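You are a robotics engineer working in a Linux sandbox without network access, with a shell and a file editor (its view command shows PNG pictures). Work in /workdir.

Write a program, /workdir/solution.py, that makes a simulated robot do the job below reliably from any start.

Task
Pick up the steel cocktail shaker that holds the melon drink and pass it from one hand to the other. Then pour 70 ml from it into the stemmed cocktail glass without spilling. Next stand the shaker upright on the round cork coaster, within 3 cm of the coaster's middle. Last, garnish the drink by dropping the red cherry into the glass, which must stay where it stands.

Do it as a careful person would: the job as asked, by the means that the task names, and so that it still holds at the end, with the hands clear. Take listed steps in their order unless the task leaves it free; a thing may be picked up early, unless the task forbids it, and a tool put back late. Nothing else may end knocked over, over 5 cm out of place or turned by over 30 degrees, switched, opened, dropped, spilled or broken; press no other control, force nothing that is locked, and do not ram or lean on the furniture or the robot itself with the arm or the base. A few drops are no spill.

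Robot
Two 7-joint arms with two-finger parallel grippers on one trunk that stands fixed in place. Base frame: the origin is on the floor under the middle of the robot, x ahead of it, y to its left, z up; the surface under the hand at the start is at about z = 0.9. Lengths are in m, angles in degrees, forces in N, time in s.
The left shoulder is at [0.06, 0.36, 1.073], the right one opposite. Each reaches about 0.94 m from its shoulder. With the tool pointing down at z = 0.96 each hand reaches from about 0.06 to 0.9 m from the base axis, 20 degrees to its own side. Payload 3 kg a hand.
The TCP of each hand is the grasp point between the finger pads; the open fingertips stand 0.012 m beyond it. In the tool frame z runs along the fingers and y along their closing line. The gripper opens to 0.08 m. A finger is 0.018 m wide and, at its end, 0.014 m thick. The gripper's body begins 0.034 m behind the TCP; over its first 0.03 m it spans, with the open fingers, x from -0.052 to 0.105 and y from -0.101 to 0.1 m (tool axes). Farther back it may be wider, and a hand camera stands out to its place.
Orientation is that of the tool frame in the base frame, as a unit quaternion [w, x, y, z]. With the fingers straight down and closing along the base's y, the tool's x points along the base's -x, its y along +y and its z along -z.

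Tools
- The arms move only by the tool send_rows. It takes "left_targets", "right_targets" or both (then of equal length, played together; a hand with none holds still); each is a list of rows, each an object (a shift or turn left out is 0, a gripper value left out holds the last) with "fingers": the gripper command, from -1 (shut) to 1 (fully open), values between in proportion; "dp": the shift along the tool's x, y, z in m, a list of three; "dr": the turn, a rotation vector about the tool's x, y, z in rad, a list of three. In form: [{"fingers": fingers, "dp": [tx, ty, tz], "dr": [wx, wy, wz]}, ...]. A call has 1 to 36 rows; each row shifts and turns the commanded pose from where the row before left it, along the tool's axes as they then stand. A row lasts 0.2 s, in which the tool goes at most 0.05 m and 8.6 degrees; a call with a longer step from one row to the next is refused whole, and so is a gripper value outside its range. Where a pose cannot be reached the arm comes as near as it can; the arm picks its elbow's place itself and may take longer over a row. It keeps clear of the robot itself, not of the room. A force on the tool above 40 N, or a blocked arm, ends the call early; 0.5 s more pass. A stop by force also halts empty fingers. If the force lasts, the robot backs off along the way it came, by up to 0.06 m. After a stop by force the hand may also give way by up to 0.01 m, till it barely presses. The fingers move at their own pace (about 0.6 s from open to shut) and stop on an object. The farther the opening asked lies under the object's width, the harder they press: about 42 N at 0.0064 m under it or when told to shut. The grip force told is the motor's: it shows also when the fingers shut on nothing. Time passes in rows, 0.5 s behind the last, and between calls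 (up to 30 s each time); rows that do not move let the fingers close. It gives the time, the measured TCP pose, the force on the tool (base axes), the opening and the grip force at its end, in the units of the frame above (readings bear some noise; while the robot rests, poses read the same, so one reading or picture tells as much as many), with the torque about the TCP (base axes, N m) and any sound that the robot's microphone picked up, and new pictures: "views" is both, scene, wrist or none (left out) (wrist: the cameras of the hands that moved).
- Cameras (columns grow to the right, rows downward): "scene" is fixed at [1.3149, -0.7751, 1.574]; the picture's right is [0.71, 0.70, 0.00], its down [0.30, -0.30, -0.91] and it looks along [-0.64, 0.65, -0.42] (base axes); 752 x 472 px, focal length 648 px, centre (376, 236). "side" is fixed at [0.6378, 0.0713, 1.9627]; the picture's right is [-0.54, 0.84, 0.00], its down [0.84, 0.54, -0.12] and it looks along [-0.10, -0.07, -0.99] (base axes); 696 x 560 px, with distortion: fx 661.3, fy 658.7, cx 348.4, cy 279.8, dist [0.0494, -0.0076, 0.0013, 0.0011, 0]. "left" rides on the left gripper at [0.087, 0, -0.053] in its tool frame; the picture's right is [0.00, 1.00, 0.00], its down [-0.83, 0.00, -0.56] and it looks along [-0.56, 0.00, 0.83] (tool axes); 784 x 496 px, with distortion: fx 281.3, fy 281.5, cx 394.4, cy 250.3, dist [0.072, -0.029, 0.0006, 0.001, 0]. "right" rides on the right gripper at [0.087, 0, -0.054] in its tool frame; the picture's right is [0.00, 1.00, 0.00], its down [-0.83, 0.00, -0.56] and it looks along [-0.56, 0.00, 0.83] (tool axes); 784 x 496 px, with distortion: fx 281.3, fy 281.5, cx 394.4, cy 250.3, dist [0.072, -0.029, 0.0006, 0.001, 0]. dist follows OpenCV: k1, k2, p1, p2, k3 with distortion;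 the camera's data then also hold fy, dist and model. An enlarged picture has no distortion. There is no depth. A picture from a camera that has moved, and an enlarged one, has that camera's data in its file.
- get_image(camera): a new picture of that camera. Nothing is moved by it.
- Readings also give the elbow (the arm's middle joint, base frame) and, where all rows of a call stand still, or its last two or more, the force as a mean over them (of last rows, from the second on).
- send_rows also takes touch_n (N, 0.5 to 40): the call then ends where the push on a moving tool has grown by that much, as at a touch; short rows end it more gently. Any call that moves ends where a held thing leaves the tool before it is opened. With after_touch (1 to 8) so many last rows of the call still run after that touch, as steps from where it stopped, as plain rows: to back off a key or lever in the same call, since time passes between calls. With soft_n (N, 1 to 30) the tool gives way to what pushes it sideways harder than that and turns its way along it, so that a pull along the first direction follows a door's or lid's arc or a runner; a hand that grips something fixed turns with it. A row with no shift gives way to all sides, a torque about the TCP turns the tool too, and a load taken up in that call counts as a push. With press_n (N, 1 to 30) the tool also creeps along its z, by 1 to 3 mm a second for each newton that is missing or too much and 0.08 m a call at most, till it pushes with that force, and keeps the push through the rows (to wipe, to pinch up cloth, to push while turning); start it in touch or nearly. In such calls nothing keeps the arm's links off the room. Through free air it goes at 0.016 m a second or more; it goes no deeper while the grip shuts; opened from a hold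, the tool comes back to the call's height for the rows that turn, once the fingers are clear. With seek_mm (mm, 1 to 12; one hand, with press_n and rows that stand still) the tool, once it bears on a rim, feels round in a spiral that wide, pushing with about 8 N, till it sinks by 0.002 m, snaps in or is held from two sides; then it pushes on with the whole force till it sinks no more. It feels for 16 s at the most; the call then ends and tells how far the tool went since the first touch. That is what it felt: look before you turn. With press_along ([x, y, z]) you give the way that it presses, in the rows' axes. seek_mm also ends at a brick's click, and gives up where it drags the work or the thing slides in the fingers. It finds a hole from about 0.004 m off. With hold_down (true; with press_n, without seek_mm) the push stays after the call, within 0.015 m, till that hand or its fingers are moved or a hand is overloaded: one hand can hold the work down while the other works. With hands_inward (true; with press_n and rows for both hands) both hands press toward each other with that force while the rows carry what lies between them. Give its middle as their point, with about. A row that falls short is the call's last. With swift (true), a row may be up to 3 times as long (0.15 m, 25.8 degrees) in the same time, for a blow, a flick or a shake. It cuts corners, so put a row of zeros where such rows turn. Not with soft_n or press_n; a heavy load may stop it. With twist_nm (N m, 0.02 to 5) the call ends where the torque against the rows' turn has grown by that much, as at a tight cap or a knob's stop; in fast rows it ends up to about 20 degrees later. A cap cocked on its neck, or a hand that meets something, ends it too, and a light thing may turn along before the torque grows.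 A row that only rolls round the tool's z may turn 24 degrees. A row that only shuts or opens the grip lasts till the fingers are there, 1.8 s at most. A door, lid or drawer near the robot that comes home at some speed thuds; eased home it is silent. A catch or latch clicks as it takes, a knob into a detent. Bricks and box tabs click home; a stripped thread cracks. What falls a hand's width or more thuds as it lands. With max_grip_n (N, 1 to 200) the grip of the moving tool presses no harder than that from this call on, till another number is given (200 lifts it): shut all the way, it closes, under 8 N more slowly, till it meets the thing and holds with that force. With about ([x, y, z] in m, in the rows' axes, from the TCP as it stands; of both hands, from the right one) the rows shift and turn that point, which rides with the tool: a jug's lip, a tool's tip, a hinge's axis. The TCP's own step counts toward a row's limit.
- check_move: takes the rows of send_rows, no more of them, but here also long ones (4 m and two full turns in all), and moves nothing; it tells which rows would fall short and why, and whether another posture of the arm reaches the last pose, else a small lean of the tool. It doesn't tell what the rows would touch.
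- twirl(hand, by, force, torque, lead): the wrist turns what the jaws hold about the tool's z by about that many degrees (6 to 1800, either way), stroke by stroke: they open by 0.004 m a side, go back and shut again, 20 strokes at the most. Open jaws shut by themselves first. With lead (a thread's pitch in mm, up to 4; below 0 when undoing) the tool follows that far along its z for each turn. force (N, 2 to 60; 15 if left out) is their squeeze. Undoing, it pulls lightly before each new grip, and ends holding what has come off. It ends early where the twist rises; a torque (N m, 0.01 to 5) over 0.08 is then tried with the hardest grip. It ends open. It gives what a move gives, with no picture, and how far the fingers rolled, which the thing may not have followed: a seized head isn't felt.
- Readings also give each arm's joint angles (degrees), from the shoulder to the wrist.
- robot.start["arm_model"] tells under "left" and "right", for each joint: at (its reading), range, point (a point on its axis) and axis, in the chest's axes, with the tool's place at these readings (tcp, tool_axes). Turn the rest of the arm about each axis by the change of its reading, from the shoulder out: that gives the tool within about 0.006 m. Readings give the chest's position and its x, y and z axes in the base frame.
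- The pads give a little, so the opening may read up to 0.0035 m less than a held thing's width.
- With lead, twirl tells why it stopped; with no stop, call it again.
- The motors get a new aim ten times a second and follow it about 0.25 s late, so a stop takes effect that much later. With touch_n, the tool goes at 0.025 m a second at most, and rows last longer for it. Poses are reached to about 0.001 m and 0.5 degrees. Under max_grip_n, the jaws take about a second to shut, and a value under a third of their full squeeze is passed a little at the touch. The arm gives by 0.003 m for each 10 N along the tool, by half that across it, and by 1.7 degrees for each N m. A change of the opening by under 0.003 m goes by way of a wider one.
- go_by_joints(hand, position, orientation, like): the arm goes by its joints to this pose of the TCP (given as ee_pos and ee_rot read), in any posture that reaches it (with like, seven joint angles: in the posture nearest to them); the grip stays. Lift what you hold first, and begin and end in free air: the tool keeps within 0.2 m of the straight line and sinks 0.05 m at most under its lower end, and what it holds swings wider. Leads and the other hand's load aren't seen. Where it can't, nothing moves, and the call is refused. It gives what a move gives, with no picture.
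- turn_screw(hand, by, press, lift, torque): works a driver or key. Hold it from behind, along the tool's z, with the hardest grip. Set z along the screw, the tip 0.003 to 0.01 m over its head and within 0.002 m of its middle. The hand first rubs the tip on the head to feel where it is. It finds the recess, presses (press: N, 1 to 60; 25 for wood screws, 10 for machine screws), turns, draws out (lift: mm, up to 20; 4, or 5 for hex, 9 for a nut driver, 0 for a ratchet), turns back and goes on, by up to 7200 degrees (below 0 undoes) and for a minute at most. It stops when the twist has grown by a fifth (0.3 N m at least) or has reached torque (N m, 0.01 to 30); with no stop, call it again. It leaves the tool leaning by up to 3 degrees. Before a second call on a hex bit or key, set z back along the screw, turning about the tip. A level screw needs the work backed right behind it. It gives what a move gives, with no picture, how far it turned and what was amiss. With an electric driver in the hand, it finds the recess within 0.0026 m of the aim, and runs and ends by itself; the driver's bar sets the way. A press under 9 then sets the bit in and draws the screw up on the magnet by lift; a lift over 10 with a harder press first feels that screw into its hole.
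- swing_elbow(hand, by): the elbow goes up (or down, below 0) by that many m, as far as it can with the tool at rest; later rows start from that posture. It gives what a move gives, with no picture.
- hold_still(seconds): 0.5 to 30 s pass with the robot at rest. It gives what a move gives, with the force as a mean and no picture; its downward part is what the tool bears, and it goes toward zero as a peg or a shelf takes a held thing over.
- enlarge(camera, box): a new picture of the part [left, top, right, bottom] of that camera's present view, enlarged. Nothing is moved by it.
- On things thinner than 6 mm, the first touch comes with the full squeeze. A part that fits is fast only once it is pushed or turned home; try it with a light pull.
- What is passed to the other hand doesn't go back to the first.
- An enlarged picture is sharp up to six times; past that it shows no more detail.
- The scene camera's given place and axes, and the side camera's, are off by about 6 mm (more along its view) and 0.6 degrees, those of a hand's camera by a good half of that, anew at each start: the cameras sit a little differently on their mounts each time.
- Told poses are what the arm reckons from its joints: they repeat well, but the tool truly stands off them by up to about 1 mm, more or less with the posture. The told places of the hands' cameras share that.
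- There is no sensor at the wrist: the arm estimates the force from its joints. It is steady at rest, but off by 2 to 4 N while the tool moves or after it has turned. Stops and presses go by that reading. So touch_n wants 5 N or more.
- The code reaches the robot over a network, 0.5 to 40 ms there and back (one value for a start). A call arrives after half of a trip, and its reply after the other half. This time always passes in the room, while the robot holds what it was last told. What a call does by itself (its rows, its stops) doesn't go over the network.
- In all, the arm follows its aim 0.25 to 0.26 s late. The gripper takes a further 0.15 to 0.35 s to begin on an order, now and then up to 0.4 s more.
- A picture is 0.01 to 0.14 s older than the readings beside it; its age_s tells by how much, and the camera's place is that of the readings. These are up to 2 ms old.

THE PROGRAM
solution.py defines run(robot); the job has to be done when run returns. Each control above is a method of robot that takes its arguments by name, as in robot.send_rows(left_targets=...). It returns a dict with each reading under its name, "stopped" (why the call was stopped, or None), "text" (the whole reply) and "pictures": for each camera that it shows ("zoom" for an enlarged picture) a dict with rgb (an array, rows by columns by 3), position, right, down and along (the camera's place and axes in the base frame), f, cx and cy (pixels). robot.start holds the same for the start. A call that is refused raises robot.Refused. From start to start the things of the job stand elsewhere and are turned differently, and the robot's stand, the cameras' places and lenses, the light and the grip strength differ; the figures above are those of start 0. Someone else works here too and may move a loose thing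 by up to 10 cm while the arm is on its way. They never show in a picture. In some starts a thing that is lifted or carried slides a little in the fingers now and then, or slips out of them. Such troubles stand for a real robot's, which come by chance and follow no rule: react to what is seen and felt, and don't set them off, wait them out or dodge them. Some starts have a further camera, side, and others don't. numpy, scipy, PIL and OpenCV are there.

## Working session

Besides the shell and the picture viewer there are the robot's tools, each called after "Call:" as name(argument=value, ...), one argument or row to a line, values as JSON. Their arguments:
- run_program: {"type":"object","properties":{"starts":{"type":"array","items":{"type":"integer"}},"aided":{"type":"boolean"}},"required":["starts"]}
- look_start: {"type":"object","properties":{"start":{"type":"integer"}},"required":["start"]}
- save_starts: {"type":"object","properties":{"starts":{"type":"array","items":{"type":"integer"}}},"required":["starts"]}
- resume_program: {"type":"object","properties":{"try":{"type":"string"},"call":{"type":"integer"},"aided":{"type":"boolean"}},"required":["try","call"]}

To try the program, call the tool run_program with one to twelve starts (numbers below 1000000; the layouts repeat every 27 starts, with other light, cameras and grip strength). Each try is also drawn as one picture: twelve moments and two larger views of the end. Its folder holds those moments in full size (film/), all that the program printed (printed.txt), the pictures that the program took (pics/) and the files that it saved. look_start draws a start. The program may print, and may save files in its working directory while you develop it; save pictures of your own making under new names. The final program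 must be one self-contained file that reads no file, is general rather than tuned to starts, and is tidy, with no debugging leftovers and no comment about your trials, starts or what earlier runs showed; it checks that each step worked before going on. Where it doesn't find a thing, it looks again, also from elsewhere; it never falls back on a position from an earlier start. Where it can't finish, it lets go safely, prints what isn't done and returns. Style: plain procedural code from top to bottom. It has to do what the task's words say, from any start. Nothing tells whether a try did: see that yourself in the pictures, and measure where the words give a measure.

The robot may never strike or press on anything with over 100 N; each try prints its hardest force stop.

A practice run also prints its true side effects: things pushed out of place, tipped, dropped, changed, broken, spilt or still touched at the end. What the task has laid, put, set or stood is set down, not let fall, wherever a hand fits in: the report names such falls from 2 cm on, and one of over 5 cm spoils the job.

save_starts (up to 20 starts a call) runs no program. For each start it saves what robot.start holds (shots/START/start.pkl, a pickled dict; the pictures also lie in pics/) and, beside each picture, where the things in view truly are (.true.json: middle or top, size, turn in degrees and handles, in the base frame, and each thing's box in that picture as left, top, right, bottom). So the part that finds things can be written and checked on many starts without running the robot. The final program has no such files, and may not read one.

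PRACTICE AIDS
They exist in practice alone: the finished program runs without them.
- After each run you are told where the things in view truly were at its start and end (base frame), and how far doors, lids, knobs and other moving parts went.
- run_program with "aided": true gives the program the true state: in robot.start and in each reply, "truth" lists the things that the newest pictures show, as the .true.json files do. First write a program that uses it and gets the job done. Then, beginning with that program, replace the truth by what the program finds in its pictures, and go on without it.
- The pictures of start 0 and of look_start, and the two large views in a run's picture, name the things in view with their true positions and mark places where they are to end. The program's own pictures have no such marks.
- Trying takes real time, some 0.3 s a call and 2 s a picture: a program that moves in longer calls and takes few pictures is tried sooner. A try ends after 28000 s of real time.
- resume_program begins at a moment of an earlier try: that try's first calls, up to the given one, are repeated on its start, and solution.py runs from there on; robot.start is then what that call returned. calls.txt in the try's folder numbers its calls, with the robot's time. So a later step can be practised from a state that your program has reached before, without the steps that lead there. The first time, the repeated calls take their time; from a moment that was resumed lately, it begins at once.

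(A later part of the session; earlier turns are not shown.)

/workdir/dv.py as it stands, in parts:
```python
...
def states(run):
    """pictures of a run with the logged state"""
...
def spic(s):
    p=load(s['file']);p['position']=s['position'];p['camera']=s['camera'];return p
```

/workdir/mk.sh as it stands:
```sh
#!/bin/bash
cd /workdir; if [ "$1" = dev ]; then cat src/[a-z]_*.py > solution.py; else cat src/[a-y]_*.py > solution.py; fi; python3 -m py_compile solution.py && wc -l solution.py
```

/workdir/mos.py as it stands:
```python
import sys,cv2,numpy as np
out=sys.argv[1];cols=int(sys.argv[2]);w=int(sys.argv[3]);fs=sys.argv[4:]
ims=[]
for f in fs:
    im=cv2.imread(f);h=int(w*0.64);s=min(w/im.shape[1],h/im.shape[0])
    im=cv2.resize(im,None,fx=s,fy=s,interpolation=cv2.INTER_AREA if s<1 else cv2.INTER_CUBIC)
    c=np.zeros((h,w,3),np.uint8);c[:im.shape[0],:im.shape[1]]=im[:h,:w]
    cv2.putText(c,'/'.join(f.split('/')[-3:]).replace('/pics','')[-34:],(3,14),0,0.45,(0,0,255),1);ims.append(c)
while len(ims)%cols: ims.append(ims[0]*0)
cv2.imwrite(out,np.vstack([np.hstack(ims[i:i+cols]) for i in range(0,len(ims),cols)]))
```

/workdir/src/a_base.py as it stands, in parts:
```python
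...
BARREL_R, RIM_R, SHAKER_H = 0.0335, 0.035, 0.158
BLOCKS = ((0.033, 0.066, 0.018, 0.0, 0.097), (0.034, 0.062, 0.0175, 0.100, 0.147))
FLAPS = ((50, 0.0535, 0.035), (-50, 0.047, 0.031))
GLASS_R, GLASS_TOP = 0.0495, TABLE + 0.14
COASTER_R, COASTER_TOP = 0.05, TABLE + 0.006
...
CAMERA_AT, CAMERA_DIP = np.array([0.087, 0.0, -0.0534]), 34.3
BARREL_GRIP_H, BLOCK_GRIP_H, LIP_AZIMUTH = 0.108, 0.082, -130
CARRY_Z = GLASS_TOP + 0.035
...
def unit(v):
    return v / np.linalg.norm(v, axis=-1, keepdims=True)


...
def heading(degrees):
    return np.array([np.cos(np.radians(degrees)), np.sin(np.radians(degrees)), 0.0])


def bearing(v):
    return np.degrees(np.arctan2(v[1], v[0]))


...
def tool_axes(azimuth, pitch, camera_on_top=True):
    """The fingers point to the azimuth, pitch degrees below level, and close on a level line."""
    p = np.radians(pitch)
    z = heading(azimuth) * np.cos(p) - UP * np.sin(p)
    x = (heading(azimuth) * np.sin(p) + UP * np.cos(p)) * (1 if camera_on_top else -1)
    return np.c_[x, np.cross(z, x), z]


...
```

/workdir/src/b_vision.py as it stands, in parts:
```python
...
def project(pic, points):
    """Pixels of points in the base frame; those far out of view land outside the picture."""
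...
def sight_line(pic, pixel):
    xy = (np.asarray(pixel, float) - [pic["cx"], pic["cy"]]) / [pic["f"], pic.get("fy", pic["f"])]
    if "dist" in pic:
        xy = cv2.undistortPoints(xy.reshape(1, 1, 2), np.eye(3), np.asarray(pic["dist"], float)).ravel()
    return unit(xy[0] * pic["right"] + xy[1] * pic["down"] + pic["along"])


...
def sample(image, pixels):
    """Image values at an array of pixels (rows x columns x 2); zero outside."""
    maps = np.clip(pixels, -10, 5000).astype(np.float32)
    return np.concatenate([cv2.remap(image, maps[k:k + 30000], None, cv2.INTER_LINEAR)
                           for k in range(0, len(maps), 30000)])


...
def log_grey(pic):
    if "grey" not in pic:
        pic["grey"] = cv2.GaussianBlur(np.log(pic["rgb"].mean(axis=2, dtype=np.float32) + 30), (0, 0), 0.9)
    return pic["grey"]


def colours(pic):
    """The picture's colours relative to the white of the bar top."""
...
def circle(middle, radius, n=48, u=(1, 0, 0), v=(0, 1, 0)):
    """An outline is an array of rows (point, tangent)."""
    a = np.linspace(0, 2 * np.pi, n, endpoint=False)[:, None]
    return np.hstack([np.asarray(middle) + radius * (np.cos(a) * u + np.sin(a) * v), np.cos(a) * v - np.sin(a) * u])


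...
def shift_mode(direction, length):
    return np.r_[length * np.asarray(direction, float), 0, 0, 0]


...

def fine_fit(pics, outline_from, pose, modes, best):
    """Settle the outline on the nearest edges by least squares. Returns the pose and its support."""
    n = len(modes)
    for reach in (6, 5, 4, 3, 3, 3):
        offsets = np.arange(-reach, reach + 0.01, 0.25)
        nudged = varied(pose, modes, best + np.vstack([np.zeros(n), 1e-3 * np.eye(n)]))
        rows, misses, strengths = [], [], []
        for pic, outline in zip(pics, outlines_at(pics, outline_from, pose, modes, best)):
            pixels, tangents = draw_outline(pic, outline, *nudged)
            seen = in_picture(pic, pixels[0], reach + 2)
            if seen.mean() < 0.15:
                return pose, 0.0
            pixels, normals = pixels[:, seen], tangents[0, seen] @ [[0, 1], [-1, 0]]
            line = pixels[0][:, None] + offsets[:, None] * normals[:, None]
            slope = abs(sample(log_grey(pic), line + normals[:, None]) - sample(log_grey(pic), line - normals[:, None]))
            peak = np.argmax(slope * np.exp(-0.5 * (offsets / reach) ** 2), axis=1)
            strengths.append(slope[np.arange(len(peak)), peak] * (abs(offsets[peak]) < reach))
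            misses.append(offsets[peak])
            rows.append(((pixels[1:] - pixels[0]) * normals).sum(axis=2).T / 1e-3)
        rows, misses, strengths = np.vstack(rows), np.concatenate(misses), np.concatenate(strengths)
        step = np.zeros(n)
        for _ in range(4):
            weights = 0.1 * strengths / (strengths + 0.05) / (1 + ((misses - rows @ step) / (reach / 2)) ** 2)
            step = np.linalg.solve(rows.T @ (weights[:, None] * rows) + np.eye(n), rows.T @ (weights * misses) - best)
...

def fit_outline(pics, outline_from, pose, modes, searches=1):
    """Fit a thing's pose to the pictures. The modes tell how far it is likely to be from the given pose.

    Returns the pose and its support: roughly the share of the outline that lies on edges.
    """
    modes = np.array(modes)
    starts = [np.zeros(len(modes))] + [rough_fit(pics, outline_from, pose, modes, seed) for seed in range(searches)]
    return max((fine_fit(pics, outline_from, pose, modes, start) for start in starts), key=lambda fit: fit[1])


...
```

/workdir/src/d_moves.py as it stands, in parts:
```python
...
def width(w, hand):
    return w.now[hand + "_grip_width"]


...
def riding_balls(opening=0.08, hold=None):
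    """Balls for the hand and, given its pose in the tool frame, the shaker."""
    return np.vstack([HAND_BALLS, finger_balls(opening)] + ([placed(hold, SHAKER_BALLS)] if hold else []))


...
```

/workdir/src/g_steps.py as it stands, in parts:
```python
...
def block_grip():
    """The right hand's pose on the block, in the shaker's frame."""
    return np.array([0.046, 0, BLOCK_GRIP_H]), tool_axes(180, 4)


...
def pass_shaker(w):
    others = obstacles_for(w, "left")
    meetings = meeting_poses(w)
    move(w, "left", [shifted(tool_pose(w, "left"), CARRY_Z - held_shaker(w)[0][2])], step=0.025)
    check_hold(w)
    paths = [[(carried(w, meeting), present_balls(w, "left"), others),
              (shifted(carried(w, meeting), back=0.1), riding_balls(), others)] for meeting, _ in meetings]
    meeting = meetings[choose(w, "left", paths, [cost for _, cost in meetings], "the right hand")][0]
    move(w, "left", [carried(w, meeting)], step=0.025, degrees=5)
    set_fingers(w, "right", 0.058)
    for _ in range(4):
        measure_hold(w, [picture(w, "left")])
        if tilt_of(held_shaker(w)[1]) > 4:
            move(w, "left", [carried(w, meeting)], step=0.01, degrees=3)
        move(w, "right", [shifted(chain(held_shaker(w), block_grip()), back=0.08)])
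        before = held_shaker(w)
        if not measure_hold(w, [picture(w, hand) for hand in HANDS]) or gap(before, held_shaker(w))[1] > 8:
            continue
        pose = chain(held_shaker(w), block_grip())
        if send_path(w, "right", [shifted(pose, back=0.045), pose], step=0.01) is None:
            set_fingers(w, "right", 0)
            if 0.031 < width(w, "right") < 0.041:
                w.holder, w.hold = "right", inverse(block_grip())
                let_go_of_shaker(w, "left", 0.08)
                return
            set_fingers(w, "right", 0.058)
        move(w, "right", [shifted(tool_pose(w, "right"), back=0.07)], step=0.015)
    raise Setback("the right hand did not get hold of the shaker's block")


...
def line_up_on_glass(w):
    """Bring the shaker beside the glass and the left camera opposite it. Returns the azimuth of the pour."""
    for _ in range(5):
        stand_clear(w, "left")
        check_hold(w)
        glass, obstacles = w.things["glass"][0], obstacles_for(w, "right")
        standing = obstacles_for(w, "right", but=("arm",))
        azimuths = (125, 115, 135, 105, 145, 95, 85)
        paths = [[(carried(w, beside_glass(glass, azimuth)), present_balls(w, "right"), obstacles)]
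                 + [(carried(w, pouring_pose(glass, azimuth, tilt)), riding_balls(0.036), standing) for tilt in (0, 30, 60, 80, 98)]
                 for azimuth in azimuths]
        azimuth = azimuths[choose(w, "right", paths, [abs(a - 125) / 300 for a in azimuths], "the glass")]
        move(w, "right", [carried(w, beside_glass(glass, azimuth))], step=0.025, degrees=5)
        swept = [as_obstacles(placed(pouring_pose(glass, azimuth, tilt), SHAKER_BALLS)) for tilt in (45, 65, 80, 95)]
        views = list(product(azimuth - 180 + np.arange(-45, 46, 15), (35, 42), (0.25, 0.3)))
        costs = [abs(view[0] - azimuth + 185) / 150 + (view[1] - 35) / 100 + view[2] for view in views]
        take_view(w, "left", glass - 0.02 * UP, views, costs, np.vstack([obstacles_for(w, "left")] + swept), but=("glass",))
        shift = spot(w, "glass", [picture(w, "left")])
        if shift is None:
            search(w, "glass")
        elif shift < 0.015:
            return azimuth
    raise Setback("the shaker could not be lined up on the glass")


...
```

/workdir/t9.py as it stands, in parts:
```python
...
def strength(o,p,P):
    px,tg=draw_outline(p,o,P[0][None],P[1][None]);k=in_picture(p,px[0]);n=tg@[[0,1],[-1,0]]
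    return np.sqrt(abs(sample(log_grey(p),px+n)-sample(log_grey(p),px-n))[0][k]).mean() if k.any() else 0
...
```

View /workdir/tmp/m.png

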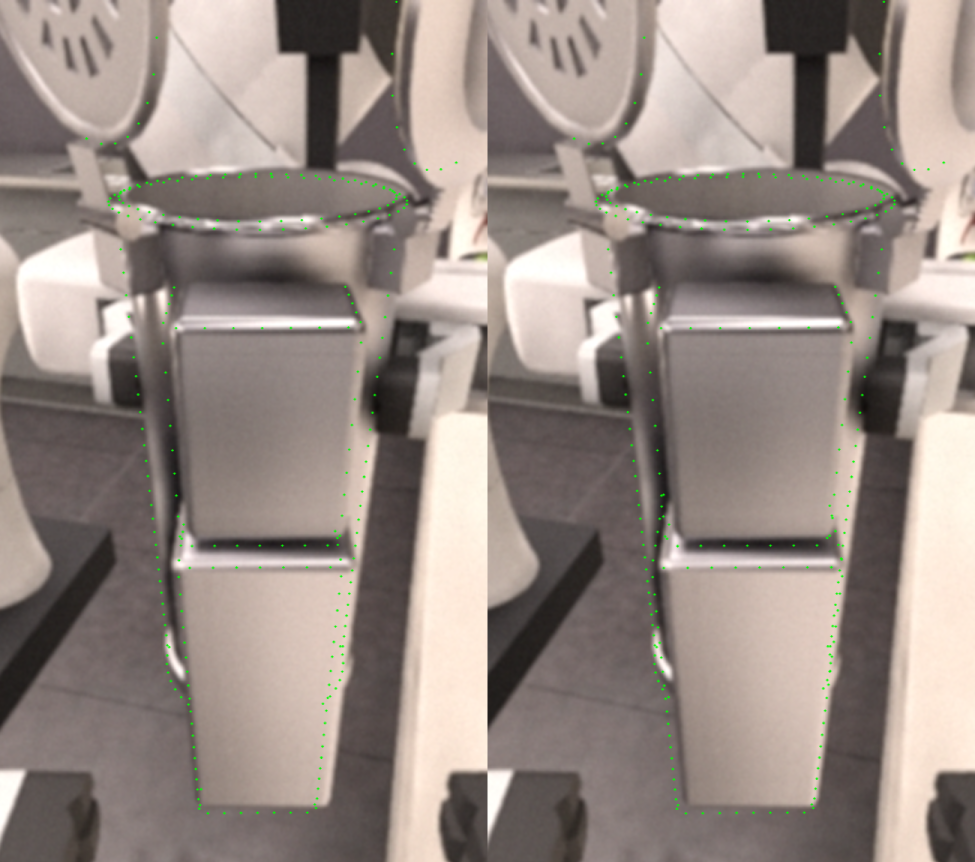

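```bash
cd /workdir; python3 - <<'E'
s=open('src/a_base.py').read()
s=s.replace("((0.033, 0.066, 0.018, 0.0, 0.097), (0.034, 0.062, 0.0175, 0.100, 0.147))","((0.033, 0.066, 0.021, 0.002, 0.097), (0.034, 0.062, 0.018, 0.100, 0.147))").replace("0.108, 0.082, -130","0.108, 0.076, -130")
open('src/a_base.py','w').write(s)
s=open('src/g_steps.py').read()
s=s.replace("tool_axes(180, 4)","tool_axes(180, 5)").replace('"right", 0.058)','"right", 0.066)').replace('0.031 < width(w, "right") < 0.041','0.033 < width(w, "right") < 0.046').replace("riding_balls(0.036)","riding_balls(0.042)")
open('src/g_steps.py','w').write(s)
E
./mk.sh dev
```

```text
1288 solution.py
```

Call:
run_program(
  starts=[2],
  aided=true,
)

```text
start 2: the program ran to its end; ended at 168 s after 97 calls; force stops 0; side effects: none; picture: runs/010_start2/film.png
truly, at the start (base frame, m): right cocktail shaker middle [0.652, 0.413, 0.979], turned -90.0 degrees; cocktail glass middle [0.84, 0.114, 0.97], turned -100.0 degrees; coaster middle [0.853, -0.189, 0.903], turned -111.0 degrees; cocktail cherry middle [0.763, 0.317, 0.91], turned 48.0 degrees; right cocktail shaker strainer middle [0.667, 0.376, 1.105], turned to 102.0 degrees (shut 0.0, open 104.0); right cocktail shaker lid middle [0.673, 0.457, 1.099], turned to 102.1 degrees (shut 0.0, open 104.0)
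truly, at the end (base frame, m): right cocktail shaker middle [0.841, -0.19, 0.985], turned 120.0 degrees; cocktail glass middle [0.84, 0.114, 0.97], turned -100.0 degrees; coaster middle [0.854, -0.189, 0.903], turned -112.0 degrees; cocktail cherry middle [0.844, 0.114, 1.002], turned 75.0 degrees; right cocktail shaker lid middle [0.845, -0.239, 1.105], turned to 101.3 degrees (shut 0.0, open 104.0); third lane button middle [0.97, 0.289, 0.9], slid to -0.0 (shut 0.0, open 0.003); right cocktail shaker strainer middle [0.809, -0.166, 1.111], turned to 102.4 degrees (shut 0.0, open 104.0); lime wedge middle [0.76, -0.263, 0.909], turned -90.0 degrees; lane drive switch middle [0.663, -0.65, 0.915], turned to 90.0 degrees (shut 0.0, open 90.0); fourth lane button middle [0.976, -0.004, 0.9], slid to -0.0 (shut 0.0, open 0.003); fifth lane button middle [1.009, -0.296, 0.9], slid to -0.0 (shut 0.0, open 0.003)
truly, parts that move: right cocktail shaker strainer turns from 0 (shut) to 104 (open) degrees: 102 at the start, 102 to 102.4 on the way, 102.4 at the end; right cocktail shaker lid turns from 0 (shut) to 104 (open) degrees: 102.1 at the start, 101.1 to 103.3 on the way, 101.3 at the end; third lane button slides from 0 (shut) to 3 (open) mm: -0 at the start, -0 to -0 on the way, -0 at the end; second lane button slides from 0 (shut) to 3 (open) mm: -0 at the start, -0 to -0 on the way, -0 at the end; fourth lane button slides from 0 (shut) to 3 (open) mm: -0 at the start, -0 to -0 on the way, -0 at the end; fifth lane button slides from 0 (shut) to 3 (open) mm: -0 at the start, -0 to -0 on the way, -0 at the end; lane drive switch turns from 0 (shut) to 90 (open) degrees: 90 at the start, 90 to 90 on the way, 90 at the end
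131s send r3 [ 0.815 -0.205  1.008] [ 14  31  -6 102 148  44  26] F [-0.9, 2.7, -1.8] w 0.0418 25.4  
   #76 132s send r2 [ 0.815 -0.205  0.993] [ 13  32  -6 102 149  45  25] F [-1.0, 2.6, -2.1] w 0.0418 24.9  
   #77 135s send r17 [ 0.816 -0.205  0.983] [ 13  33  -5 102 150  46  23] F [0.6, -0.5, -2.5] w 0.0418 25.0 STOP stopped in row 13 (right hand): the force on the tool changed by as much as was asked; the commanded pose now lies on the row's line, as far along as the tool got 
   #78 136s send r1 [ 0.816 -0.205  0.984] [ 13  33  -5 102 150  46  24] F [0.0, -0.3, -0.4] w 0.0699 0.1  
   #79 138s send r5 [ 0.75  -0.242  0.989] [ 11  23  -6 118 148  52  22] F [0.8, 0.8, -1.1] w 0.0699 0.0  
  PLAN right stand clear: 1.00 az 30 pitch 4
   #80 140s send r8 [ 0.664 -0.411  1.147] [  0  -5 -14 132 118  51  44] F [0.5, 1.5, -0.3] w 0.0699 0.1  
  PLAN left stand clear: 1.00 az -60 pitch 11
   #81 142s send l8 [0.676 0.232 1.262] [ 15  -5 -14 116  90  57  71] F [-2.1, 0.1, -3.2] w 0.0799 0.1  
   #82 144s send l1 [0.676 0.232 1.262] [ 15  -5 -14 116  90  57  71] F [-2.5, 0.6, -2.9] w 0.05 0.1  
   #83 148s send l14 [0.762 0.317 1.115] [ 18  29 -20  73  10  80  88] F [-0.7, -0.1, -2.8] w 0.05 0.0  
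  PLAN left the cherry: 1.00 az -90 pitch 90
  SPOT #84 cherry ['left'] shift 0.0015 [0.7628 0.317  0.91  ] 0.0 ERR [-0.2 -0. ]
   #85 150s send l7 [0.763 0.317 0.965] [ 20  35 -20  87  13  61  86] F [-1.9, -0.3, -3.1] w 0.05 0.0  
  SPOT #86 cherry ['left'] shift 0.0007 [0.7635 0.3171 0.91  ] 0.0 ERR [0.5 0.1]
   #87 152s send l7 [0.763 0.318 0.914] [ 19  39 -19  88  15  56  86] F [-0.8, 1.1, -3.0] w 0.05 0.0  
   #88 154s send l1 [0.763 0.318 0.914] [ 19  39 -19  88  15  56  86] F [-0.5, 1.1, -3.2] w 0.0192 12.5  
   #89 156s send l11 [0.764 0.316 1.114] [ 18  30 -21  71  11  80  88] F [0.0, -1.6, -3.6] w 0.0192 13.2  
   #90 160s send l10 [0.839 0.114 1.15 ] [ 5 57  3 32 52 84 94] F [-1.4, 1.0, -2.4] w 0.0192 14.5  
  PLAN left the glass: 1.00 az -90 pitch 35
  SPOT #91 glass ['left'] shift 0.0019 [0.8418 0.1144 1.04  ] 0.0 ERR [1.8 0.4]
   #92 163s send l6 [0.839 0.114 1.079] [ 2 53 10 48 48 76 86] F [-2.4, 0.6, -4.4] w 0.0192 14.5  
   #93 165s send l1 [0.84  0.114 1.078] [ 2 54 10 48 48 76 86] F [-2.0, 1.0, -2.8] w 0.04 0.0  
   #94 166s send l4 [0.84  0.115 1.147] [ 3 61 11 27 45 85 97] F [-0.8, 1.1, -3.3] w 0.04 0.1  
  PLAN left stand clear: 1.00 az -90 pitch 35
   #97 168s send l4 [0.841 0.234 1.149] [-9 62 20 25 38 93 94] F [-0.5, 2.4, -4.6] w 0.04 0.1
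```

```bash
cd /workdir; cut -c1-190 runs/010_start2/printed.txt | sed -n '20,92p' | grep -v hold; ls runs/010_start2/pics | grep png | tr '\n' ' '; R=runs/010_start2/pics; python3 mos.py tmp/m.png 4 380 $(ls $R/*_zoom.png); python3 -c "
import cv2,glob;print([cv2.imread(f).shape for f in glob.glob('$R/*_zoom.png')][:2])"
```

```text
   #12 28s send l18 [ 0.501 -0.     1.184] [ 20  -5   1 130  97  76  54] F [-1.4, 2.1, -8.5] w 0.067 23.8  
   #13 30s send r1 [ 0.5  -0.3   1.28] [ -2  -8 -18 119  72 115  64] F [-0.4, 2.9, 1.9] w 0.0659 0.0  
  HOLD #14 ['left'] sup 0.68 tcp [-0.0023  0.0008  0.1097] pitch -7.4 mid [ 0.505  -0.0123  1.1504] tilt 9.6 yaw -168.1 {'centre': [0.505, -0.011, 1.15], 'yaw': -169.0, 'tilt': 11, 'foot_top
   #15 31s send l4 [0.5   0.003 1.185] [ 20  -5   0 134 108  80  48] F [-1.9, 3.7, -7.7] w 0.067 22.9  
   #16 33s send r7 [ 0.532 -0.119  1.158] [  9   3  -6 123  80  97  53] F [-1.7, 1.0, 2.1] w 0.0659 0.1  
  HOLD #18 ['left', 'right'] sup 0.67 tcp [-0.0012 -0.0002  0.1096] pitch -8.4 mid [ 0.5046 -0.0129  1.1539] tilt 1.4 yaw -165.2 {'centre': [0.504, -0.014, 1.153], 'yaw': -166.0, 'tilt': 1, 
   #19 37s send r9 [ 0.512 -0.043  1.15 ] [ 14   2  -1 126  86  88  52] F [-0.5, 2.5, 2.3] w 0.0659 0.0  
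   #20 38s send r1 [ 0.512 -0.042  1.15 ] [ 14   2  -1 126  86  88  52] F [-1.6, 2.0, 2.5] w 0.0422 25.1  
   #21 39s send l1 [0.501 0.003 1.185] [ 20  -5   0 134 108  80  48] F [-2.4, 2.3, -3.0] w 0.0799 0.1  
   #22 41s send l5 [0.502 0.078 1.175] [ 15  -7  -5 138 100  88  48] F [-1.4, 1.1, -2.5] w 0.0799 0.1  
  PLAN left stand clear: 1.00 az -92 pitch -7
   #23 43s send l8 [0.506 0.297 1.312] [  2 -13 -22 126  84 110  68] F [-1.8, 2.7, -3.7] w 0.0799 0.0  
  HOLD #24 ['right'] sup 0.55 tcp [ 0.0475 -0.0003  0.0771] pitch 6.5 mid [ 0.5045 -0.0121  1.1521] tilt 2.2 yaw -165.4 {'centre': [0.504, -0.014, 1.152], 'yaw': -166.0, 'tilt': 1, 'foot_top
  PLAN right the glass: 1.00 az 65 pitch 7
   #25 47s send r15 [ 0.869 -0.031  1.152] [18 45 -4 63 99 51 72] F [-2.3, 2.3, -3.2] w 0.0422 25.0  
   #26 50s send l13 [0.777 0.251 1.075] [  6  29 -14 101 107  79  50] F [-2.8, 2.3, -2.9] w 0.0799 0.1  
  PLAN left a place to look from: 1.00 az -65 pitch 1
  SPOT #27 glass ['left'] shift 0.0013 [0.8399 0.1142 1.04  ] 0.0 ERR [-0.1  0.2]
  HOLD #28 ['right'] sup 0.58 tcp [ 0.0493 -0.0007  0.0782] pitch 4.7 mid [ 0.8833 -0.0017  1.1514] tilt 1.8 yaw -204.8 {'centre': [0.881, -0.005, 1.152], 'yaw': 155.0, 'tilt': 3, 'foot_top_
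   #29 52s send r4 [0.836 0.031 1.151] [ 22  42   0  68 104  45  67] F [-0.9, 2.8, -3.3] w 0.0422 24.9  
   #30 56s send r16 [ 0.852 -0.002  1.104] [ 39  44 -22  68  65  29  64] F [-1.1, 2.6, -4.5] w 0.0422 25.3  
   #34 65s send r13 [0.849 0.004 1.115] [ 44  45 -29  69  55  26  67] F [-1.0, 2.3, -5.8] w 0.0422 24.9  
   #38 72s send r5 [0.849 0.006 1.117] [ 46  46 -32  68  51  25  69] F [0.5, 1.6, -6.3] w 0.0422 24.9  
   #42 79s send r3 [0.848 0.008 1.119] [ 47  46 -32  69  50  25  69] F [0.7, 1.1, -5.5] w 0.0422 25.1  
   #46 85s send r3 [0.847 0.01  1.121] [ 48  46 -34  69  48  24  70] F [0.5, 1.5, -5.6] w 0.0422 25.0  
   #50 92s send r3 [0.846 0.011 1.123] [ 49  46 -35  69  47  24  71] F [-0.4, 2.1, -5.2] w 0.0422 24.8  
   #54 98s send r2 [0.846 0.012 1.123] [ 50  47 -36  69  46  24  72] F [0.4, 1.7, -5.4] w 0.0422 24.9  
   #58 105s send r2 [0.845 0.013 1.124] [ 50  47 -37  69  45  24  72] F [0.4, 1.1, -5.0] w 0.0422 24.8  
   #62 111s send r2 [0.845 0.013 1.124] [ 51  47 -37  69  44  24  72] F [-0.4, 0.8, -5.6] w 0.0422 25.2  
   #66 122s send r22 [0.837 0.03  1.152] [ 22  42  -1  68 104  45  66] F [-0.6, 2.5, -1.9] w 0.0418 24.8  
   #67 123s send r4 [ 0.866 -0.031  1.153] [ 17  44  -2  64 100  52  71] F [-1.3, 4.3, -2.9] w 0.0418 24.7  
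  HOLD #68 ['right'] sup 0.55 tcp [ 0.0504 -0.0008  0.0781] pitch 5.0 mid [ 0.8814 -0.0004  1.1539] tilt 0.4 yaw -204.5 {'centre': [0.879, -0.004, 1.154], 'yaw': 156.0, 'tilt': 2, 'foot_top_
  PLAN right the coaster: 1.00 az 30 pitch 5
   #69 127s send r13 [ 0.811 -0.208  1.035] [ 14  27  -6 103 146  41  28] F [-0.4, 4.0, -2.6] w 0.0418 25.5  
   #70 129s send l9 [0.726 0.028 1.093] [ 26  20  -6 105 116  44  50] F [-2.4, 1.3, -3.2] w 0.0799 0.1  
  PLAN left a place to look from: 1.00 az -60 pitch 11
  SPOT #73 coaster ['scene', 'left', 'side'] shift 0.0018 [ 0.8508 -0.1864  0.906 ] 0.0 ERR [-2.2  2.6]
  HOLD #74 ['right'] sup 0.60 tcp [ 0.0485 -0.0014  0.0778] pitch 4.6 mid [ 0.8402 -0.1923  1.0352] tilt 0.9 yaw -239.9 {'centre': [0.837, -0.193, 1.036], 'yaw': 120.0, 'tilt': 2, 'foot_top_
   #75 131s send r3 [ 0.815 -0.205  1.008] [ 14  31  -6 102 148  44  26] F [-0.9, 2.7, -1.8] w 0.0418 25.4  
   #76 132s send r2 [ 0.815 -0.205  0.993] [ 13  32  -6 102 149  45  25] F [-1.0, 2.6, -2.1] w 0.0418 24.9  
   #77 135s send r17 [ 0.816 -0.205  0.983] [ 13  33  -5 102 150  46  23] F [0.6, -0.5, -2.5] w 0.0418 25.0 STOP stopped in row 13 (right hand): the force on the tool changed by as much as w
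   #78 136s send r1 [ 0.816 -0.205  0.984] [ 13  33  -5 102 150  46  24] F [0.0, -0.3, -0.4] w 0.0699 0.1  
   #79 138s send r5 [ 0.75  -0.242  0.989] [ 11  23  -6 118 148  52  22] F [0.8, 0.8, -1.1] w 0.0699 0.0  
  PLAN right stand clear: 1.00 az 30 pitch 4
   #80 140s send r8 [ 0.664 -0.411  1.147] [  0  -5 -14 132 118  51  44] F [0.5, 1.5, -0.3] w 0.0699 0.1  
  PLAN left stand clear: 1.00 az -60 pitch 11
   #81 142s send l8 [0.676 0.232 1.262] [ 15  -5 -14 116  90  57  71] F [-2.1, 0.1, -3.2] w 0.0799 0.1  
   #82 144s send l1 [0.676 0.232 1.262] [ 15  -5 -14 116  90  57  71] F [-2.5, 0.6, -2.9] w 0.05 0.1  
   #83 148s send l14 [0.762 0.317 1.115] [ 18  29 -20  73  10  80  88] F [-0.7, -0.1, -2.8] w 0.05 0.0  
  PLAN left the cherry: 1.00 az -90 pitch 90
  SPOT #84 cherry ['left'] shift 0.0015 [0.7628 0.317  0.91  ] 0.0 ERR [-0.2 -0. ]
   #85 150s send l7 [0.763 0.317 0.965] [ 20  35 -20  87  13  61  86] F [-1.9, -0.3, -3.1] w 0.05 0.0  
  SPOT #86 cherry ['left'] shift 0.0007 [0.7635 0.3171 0.91  ] 0.0 ERR [0.5 0.1]
   #87 152s send l7 [0.763 0.318 0.914] [ 19  39 -19  88  15  56  86] F [-0.8, 1.1, -3.0] w 0.05 0.0  
   #88 154s send l1 [0.763 0.318 0.914] [ 19  39 -19  88  15  56  86] F [-0.5, 1.1, -3.2] w 0.0192 12.5  
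   #89 156s send l11 [0.764 0.316 1.114] [ 18  30 -21  71  11  80  88] F [0.0, -1.6, -3.6] w 0.0192 13.2  
   #90 160s send l10 [0.839 0.114 1.15 ] [ 5 57  3 32 52 84 94] F [-1.4, 1.0, -2.4] w 0.0192 14.5  
  PLAN left the glass: 1.00 az -90 pitch 35
  SPOT #91 glass ['left'] shift 0.0019 [0.8418 0.1144 1.04  ] 0.0 ERR [1.8 0.4]
   #92 163s send l6 [0.839 0.114 1.079] [ 2 53 10 48 48 76 86] F [-2.4, 0.6, -4.4] w 0.0192 14.5  
   #93 165s send l1 [0.84  0.114 1.078] [ 2 54 10 48 48 76 86] F [-2.0, 1.0, -2.8] w 0.04 0.0  
   #94 166s send l4 [0.84  0.115 1.147] [ 3 61 11 27 45 85 97] F [-0.8, 1.1, -3.3] w 0.04 0.1  
  PLAN left stand clear: 1.00 az -90 pitch 35
   #97 168s send l4 [0.841 0.234 1.149] [-9 62 20 25 38 93 94] F [-0.5, 2.4, -4.6] w 0.04 0.1  
000_left.png 000_right.png 000_scene.png 000_side.png 005_left.png 007_left.png 012_left.png 015_left.png 019_left.png 022_left.png 023_right.png 031_right.png 035_left.png 036_right.png 042_left.png 043_zoom.png 047_left.png 048_zoom.png 052_left.png 053_zoom.png 057_left.png 058_zoom.png 062_left.png 063_zoom.png 067_left.png 068_zoom.png 072_left.png 073_zoom.png 077_left.png 078_zoom.png 082_left.png 083_zoom.png 087_right.png 090_scene.png 091_left.png 092_side.png 093_right.png 105_left.png 107_left.png 113_left.png 118_left.png 119_zoom.png [(501, 784, 3), (501, 784, 3)]
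```

View /workdir/tmp/m.png

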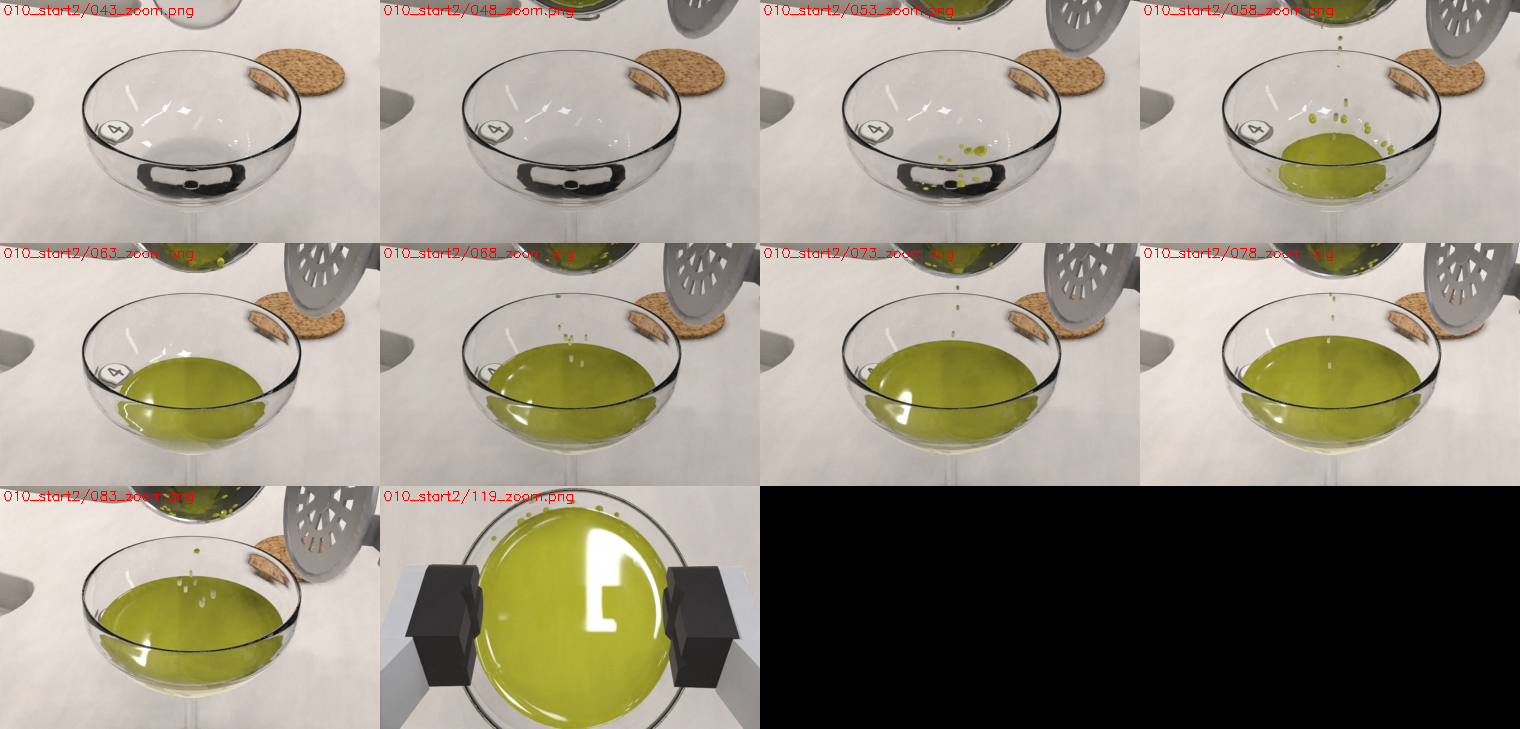

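```bash
cd /workdir; cat > t11.py <<'E'
exec(open('dv.py').read())
from scipy.optimize import least_squares
def rimfit(p,c,R=0.05,tilt=False):
    x=np.zeros(5)
    def pts(x): return circle([0,0,0],R,180)[:,:3]@Rotation.from_rotvec([x[3]*tilt,x[4]*tilt,0]).as_matrix().T+c+x[:3]
    for reach in (14,8,4,3):
        u=project(p,pts(x));t=unit(np.roll(u,-1,0)-np.roll(u,1,0));n=t@[[0,1],[-1,0]];n*=np.sign(((u-u.mean(0))*n).sum(1))[:,None]
        o=np.arange(-reach,reach+.01,.25);line=u[:,None]+o[:,None]*n[:,None];g=log_grey(p)
        s=sample(g,line+n[:,None])-sample(g,line-n[:,None])  # dark inside, bright outside
        k=s.argmax(1);q=line[np.arange(len(k)),k];ok=s.max(1)>0.1
        r=least_squares(lambda x:np.r_[((project(p,pts(x))-q)*n).sum(1)[ok],x[3:]*1],x,loss='cauchy',f_scale=0.7,x_scale=1e-3);x=r.x
    return c+x[:3],np.degrees(x[3:]),np.median(abs(r.fun)),q[ok]
def green(p):
    c=colours(p);return (c[...,1]-c[...,2])/(c[...,1]+0.1)
def poolfit(p,c):
    g=green(p);m=(g>0.4).astype(np.uint8);m=cv2.morphologyEx(m,cv2.MORPH_OPEN,np.ones((11,11),np.uint8))
    inner=np.zeros(g.shape,np.uint8);cv2.fillPoly(inner,[project(p,circle(c,0.046,100)[:,:3]).astype(np.int32)],1)
    from skimage import measure
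    return
if __name__=='__main__':
  ims=[]
  for s in [s for s in states(sys.argv[1]) if s['zoom']]:
    p=spic(s);c0=s['things']['glass'][0];c,tl,res,q=rimfit(p,c0);c2,tl2,res2,_=rimfit(p,c0,tilt=True)
    g=green(p);far=bearing(c-p['position'])
    inner=np.zeros(g.shape,np.uint8);cv2.fillPoly(inner,[project(p,circle(c,0.047,100)[:,:3]).astype(np.int32)],1)
    G=cv2.resize(g,None,fx=4,fy=4,interpolation=cv2.INTER_LINEAR);lev=np.median(g[(g>0.4)&(inner>0)])/2 if ((g>0.4)&(inner>0)).any() else 0.4
    m=cv2.morphologyEx((G>lev).astype(np.uint8),cv2.MORPH_OPEN,np.ones((21,21),np.uint8))
    cs=[cc[:,0] for cc in cv2.findContours(m,cv2.RETR_LIST,cv2.CHAIN_APPROX_NONE)[0] if len(cc)>600]
    o=''
    if cs:
        e=(np.vstack(cs)+0.5)/4-0.5;e=e[cv2.erode(inner,np.ones((5,5),np.uint8))[e[:,1].round().astype(int),e[:,0].round().astype(int)]>0][::6]
        if len(e)>30:
            L=np.array([sight_line(p,a) for a in e])
            def f(x):
                P=p['position']+L*((c[2]-x[1]-p['position'][2])/L[:,2])[:,None];return (np.hypot(*(P-c)[:,:2].T)-x[0])*1000
            r=min((least_squares(f,x0,loss='cauchy',f_scale=0.15,x_scale=1e-3) for x0 in ([0.04,0.03],[0.03,0.04],[0.044,0.02],[0.02,0.047])),key=lambda r:r.cost)
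            o=f'r {r.x[0]*1000:.2f} depth {r.x[1]*1000:.2f} med {np.median(abs(r.fun)):.2f} lev {lev:.2f}'
    print(s['file'][-12:],c,f'{res:.2f}',c2,tl2,f'{res2:.2f}',o)
    im=p['rgb'][:,:,::-1].copy()
    for a in q: im[int(round(a[1])),int(round(a[0]))]=(0,0,255)
    ims.append(im)
  cv2.imwrite('tmp/m.png',cv2.resize(ims[int(sys.argv[2])][60:460,140:650],None,fx=2,fy=2,interpolation=cv2.INTER_CUBIC))
E
python3 t11.py 010_start2 6
```

```text
043_zoom.png [0.8379 0.1184 1.0419] 0.46 [0.8379 0.1183 1.0417] [-0.201  -0.1247] 0.33 
048_zoom.png [0.8379 0.1184 1.0419] 0.49 [0.8379 0.1183 1.0418] [-0.1594 -0.1176] 0.33 
053_zoom.png [0.8379 0.1184 1.0419] 0.47 [0.8379 0.1183 1.0418] [-0.1734 -0.1352] 0.31 
058_zoom.png [0.8379 0.1183 1.0419] 0.47 [0.838  0.1182 1.0418] [-0.1033 -0.0799] 0.45 r 196.86 depth -121.16 med 0.00 lev 0.30
063_zoom.png [0.8379 0.1184 1.0419] 0.49 [0.838  0.1182 1.0418] [-0.1259 -0.0678] 0.47 r 196.82 depth -121.18 med 0.00 lev 0.30
068_zoom.png [0.8379 0.1184 1.042 ] 0.50 [0.8379 0.1183 1.0418] [-0.1191 -0.0936] 0.47 r 196.74 depth -121.14 med 0.00 lev 0.30
073_zoom.png [0.8379 0.1186 1.042 ] 0.51 [0.838  0.1184 1.0419] [-0.0941 -0.0626] 0.50 r 42.37 depth 25.86 med 0.09 lev 0.30
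078_zoom.png [0.8378 0.1185 1.042 ] 0.50 [0.8379 0.1183 1.0419] [-0.0945 -0.0783] 0.50 r 43.72 depth 23.67 med 0.10 lev 0.30
083_zoom.png [0.8378 0.1186 1.0421] 0.51 [0.838  0.1182 1.0417] [-0.1643 -0.0976] 0.47 r 44.46 depth 22.30 med 0.15 lev 0.30
119_zoom.png [0.8405 0.1141 1.0417] 0.03 [0.8404 0.1144 1.0419] [-1.3754 -0.1077] 0.19 r 7.48 depth -207.37 med 0.00 lev 0.31
```

View /workdir/tmp/m.png

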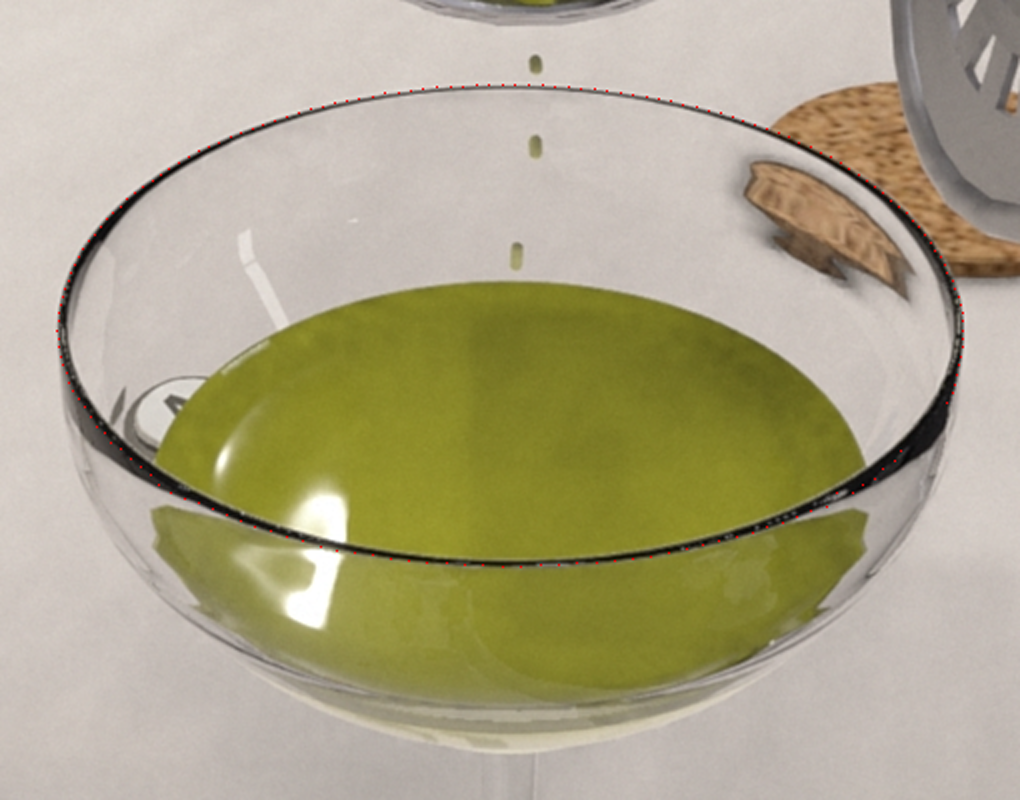

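```bash
cd /workdir; python3 - <<'E'
s=open('src/b_vision.py').read()
s=s.replace('''def fine_fit(pics, outline_from, pose, modes, best):
    """Settle the outline on the nearest edges by least squares. Returns the pose and its support."""''','''def edge_strength(grey, pixels, normals):
    return abs(sample(grey, pixels + normals) - sample(grey, pixels - normals))


def line_strength(grey, pixels, normals):
    beside = (sample(grey, pixels + 2.5 * normals) + sample(grey, pixels - 2.5 * normals)) / 2
    return np.maximum(beside - sample(grey, pixels), 0)


def fine_fit(pics, outline_from, pose, modes, best, strength):
    """Settle the outline on the nearest edges or dark lines by least squares. Returns the pose and its support."""''')
s=s.replace('''            slope = abs(sample(log_grey(pic), line + normals[:, None]) - sample(log_grey(pic), line - normals[:, None]))
''','''            slope = strength(log_grey(pic), line, normals[:, None])
''')
s=s.replace("def fit_outline(pics, outline_from, pose, modes, searches=1):","def fit_outline(pics, outline_from, pose, modes, searches=1, strength=edge_strength):").replace("fine_fit(pics, outline_from, pose, modes, start) for","fine_fit(pics, outline_from, pose, modes, start, strength) for")
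open('src/b_vision.py','w').write(s)
s=open('src/a_base.py').read()
s=s.replace("GLASS_R, GLASS_TOP = 0.0495","GLASS_R, GLASS_TOP = 0.05")
open('src/a_base.py','w').write(s)
E
cat > t12.py <<'E'
exec(open('dv.py').read())
from scipy.optimize import least_squares
def rim_of(p,c):
    (c,_),sup=fit_outline([p],glass_outline,(c,np.eye(3)),[shift_mode(a,0.004) for a in np.eye(3)],strength=line_strength);return c,sup
def free_pool(p,c):
    col=colours(p);g=col[...,1]-col[...,2];far=bearing(c-p['position']);E=[]
    inner=np.zeros(g.shape,np.float32);cv2.fillPoly(inner,[project(p,circle(c,0.048,100)[:,:3]).astype(np.int32)],1)
    u0=project(p,c-0.048*heading(far))+[0,-2]
    for a in np.radians(np.arange(-85,86,2.)):
        t=np.arange(6,260,0.25);line=u0+t[:,None]*[np.sin(a),-np.cos(a)];v=sample(g,line[None])[0];ok=sample(inner,line[None])[0]>0.99
        d=(np.roll(v,6)-np.roll(v,-6))*np.roll(ok,-24)*np.roll(ok,24);d[:8]=0;d[-8:]=0;k=d.argmax()
        if d[k]>0.2 and 8<k<len(t)-9 and v[min(k+20,len(v)-1)]<0.2: E.append(u0+np.average(t[k-8:k+9],weights=np.maximum(d[k-8:k+9],0)**2)*np.array([np.sin(a),-np.cos(a)]))
    if len(E)<15: return None
    L=np.array([sight_line(p,a) for a in E])
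    def f(x):
        P=p['position']+L*((c[2]-x[1]-p['position'][2])/L[:,2])[:,None];return (np.hypot(*(P-c)[:,:2].T)-x[0])*1000
    r=min((least_squares(f,x0,loss='cauchy',f_scale=0.1,x_scale=1e-3,bounds=([0,0],[0.05,0.06])) for x0 in ([0.04,0.03],[0.03,0.04],[0.044,0.02],[0.02,0.047])),key=lambda r:r.cost)
    return r.x*1000,np.median(abs(r.fun)),len(E)
if __name__=='__main__':
  for run in sys.argv[1:]:
    for s in [s for s in states(run) if s['zoom']]:
        p=spic(s);c,sup=rim_of(p,s['things']['glass'][0]);print(s['file'][-12:],c,f'{sup:.2f}',free_pool(p,c))
E
python3 t12.py 010_start2; sed -n '58,70p' runs/010_start2/calls.txt
```

```text
043_zoom.png [0.8387 0.1166 1.0407] 0.97 None
048_zoom.png [0.8387 0.1166 1.0407] 0.96 None
053_zoom.png [0.8387 0.1166 1.0407] 0.97 (array([17.3579, 39.6958]), np.float64(4.676476939657502), 24)
058_zoom.png [0.8387 0.1166 1.0407] 0.96 (array([28.1228, 40.5505]), np.float64(0.44531670611109436), 72)
063_zoom.png [0.8387 0.1166 1.0407] 0.95 (array([37.1951, 33.7795]), np.float64(0.07963918863646696), 78)
068_zoom.png [0.8387 0.1166 1.0407] 0.94 (array([41.9846, 27.2455]), np.float64(0.08660850794552089), 67)
073_zoom.png [0.8387 0.1167 1.0407] 0.95 (array([42.8871, 25.9891]), np.float64(0.07252331893964348), 75)
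078_zoom.png [0.8387 0.1166 1.0406] 0.93 (array([44.2995, 23.7954]), np.float64(0.06172412131452004), 64)
083_zoom.png [0.8387 0.1166 1.0406] 0.93 (array([45.1375, 22.4412]), np.float64(0.06446192181188554), 61)
119_zoom.png [0.8405 0.1142 1.0405] 0.60 None
58 104.9 s send_rows
59 110.4 s hold_still
60 110.4 s get_image
61 110.5 s enlarge
62 111.4 s send_rows
63 116.9 s hold_still
64 116.9 s get_image
65 116.9 s enlarge
66 121.8 s send_rows
67 123.1 s send_rows
68 123.1 s get_image
69 126.9 s send_rows
70 129.3 s send_rows
```

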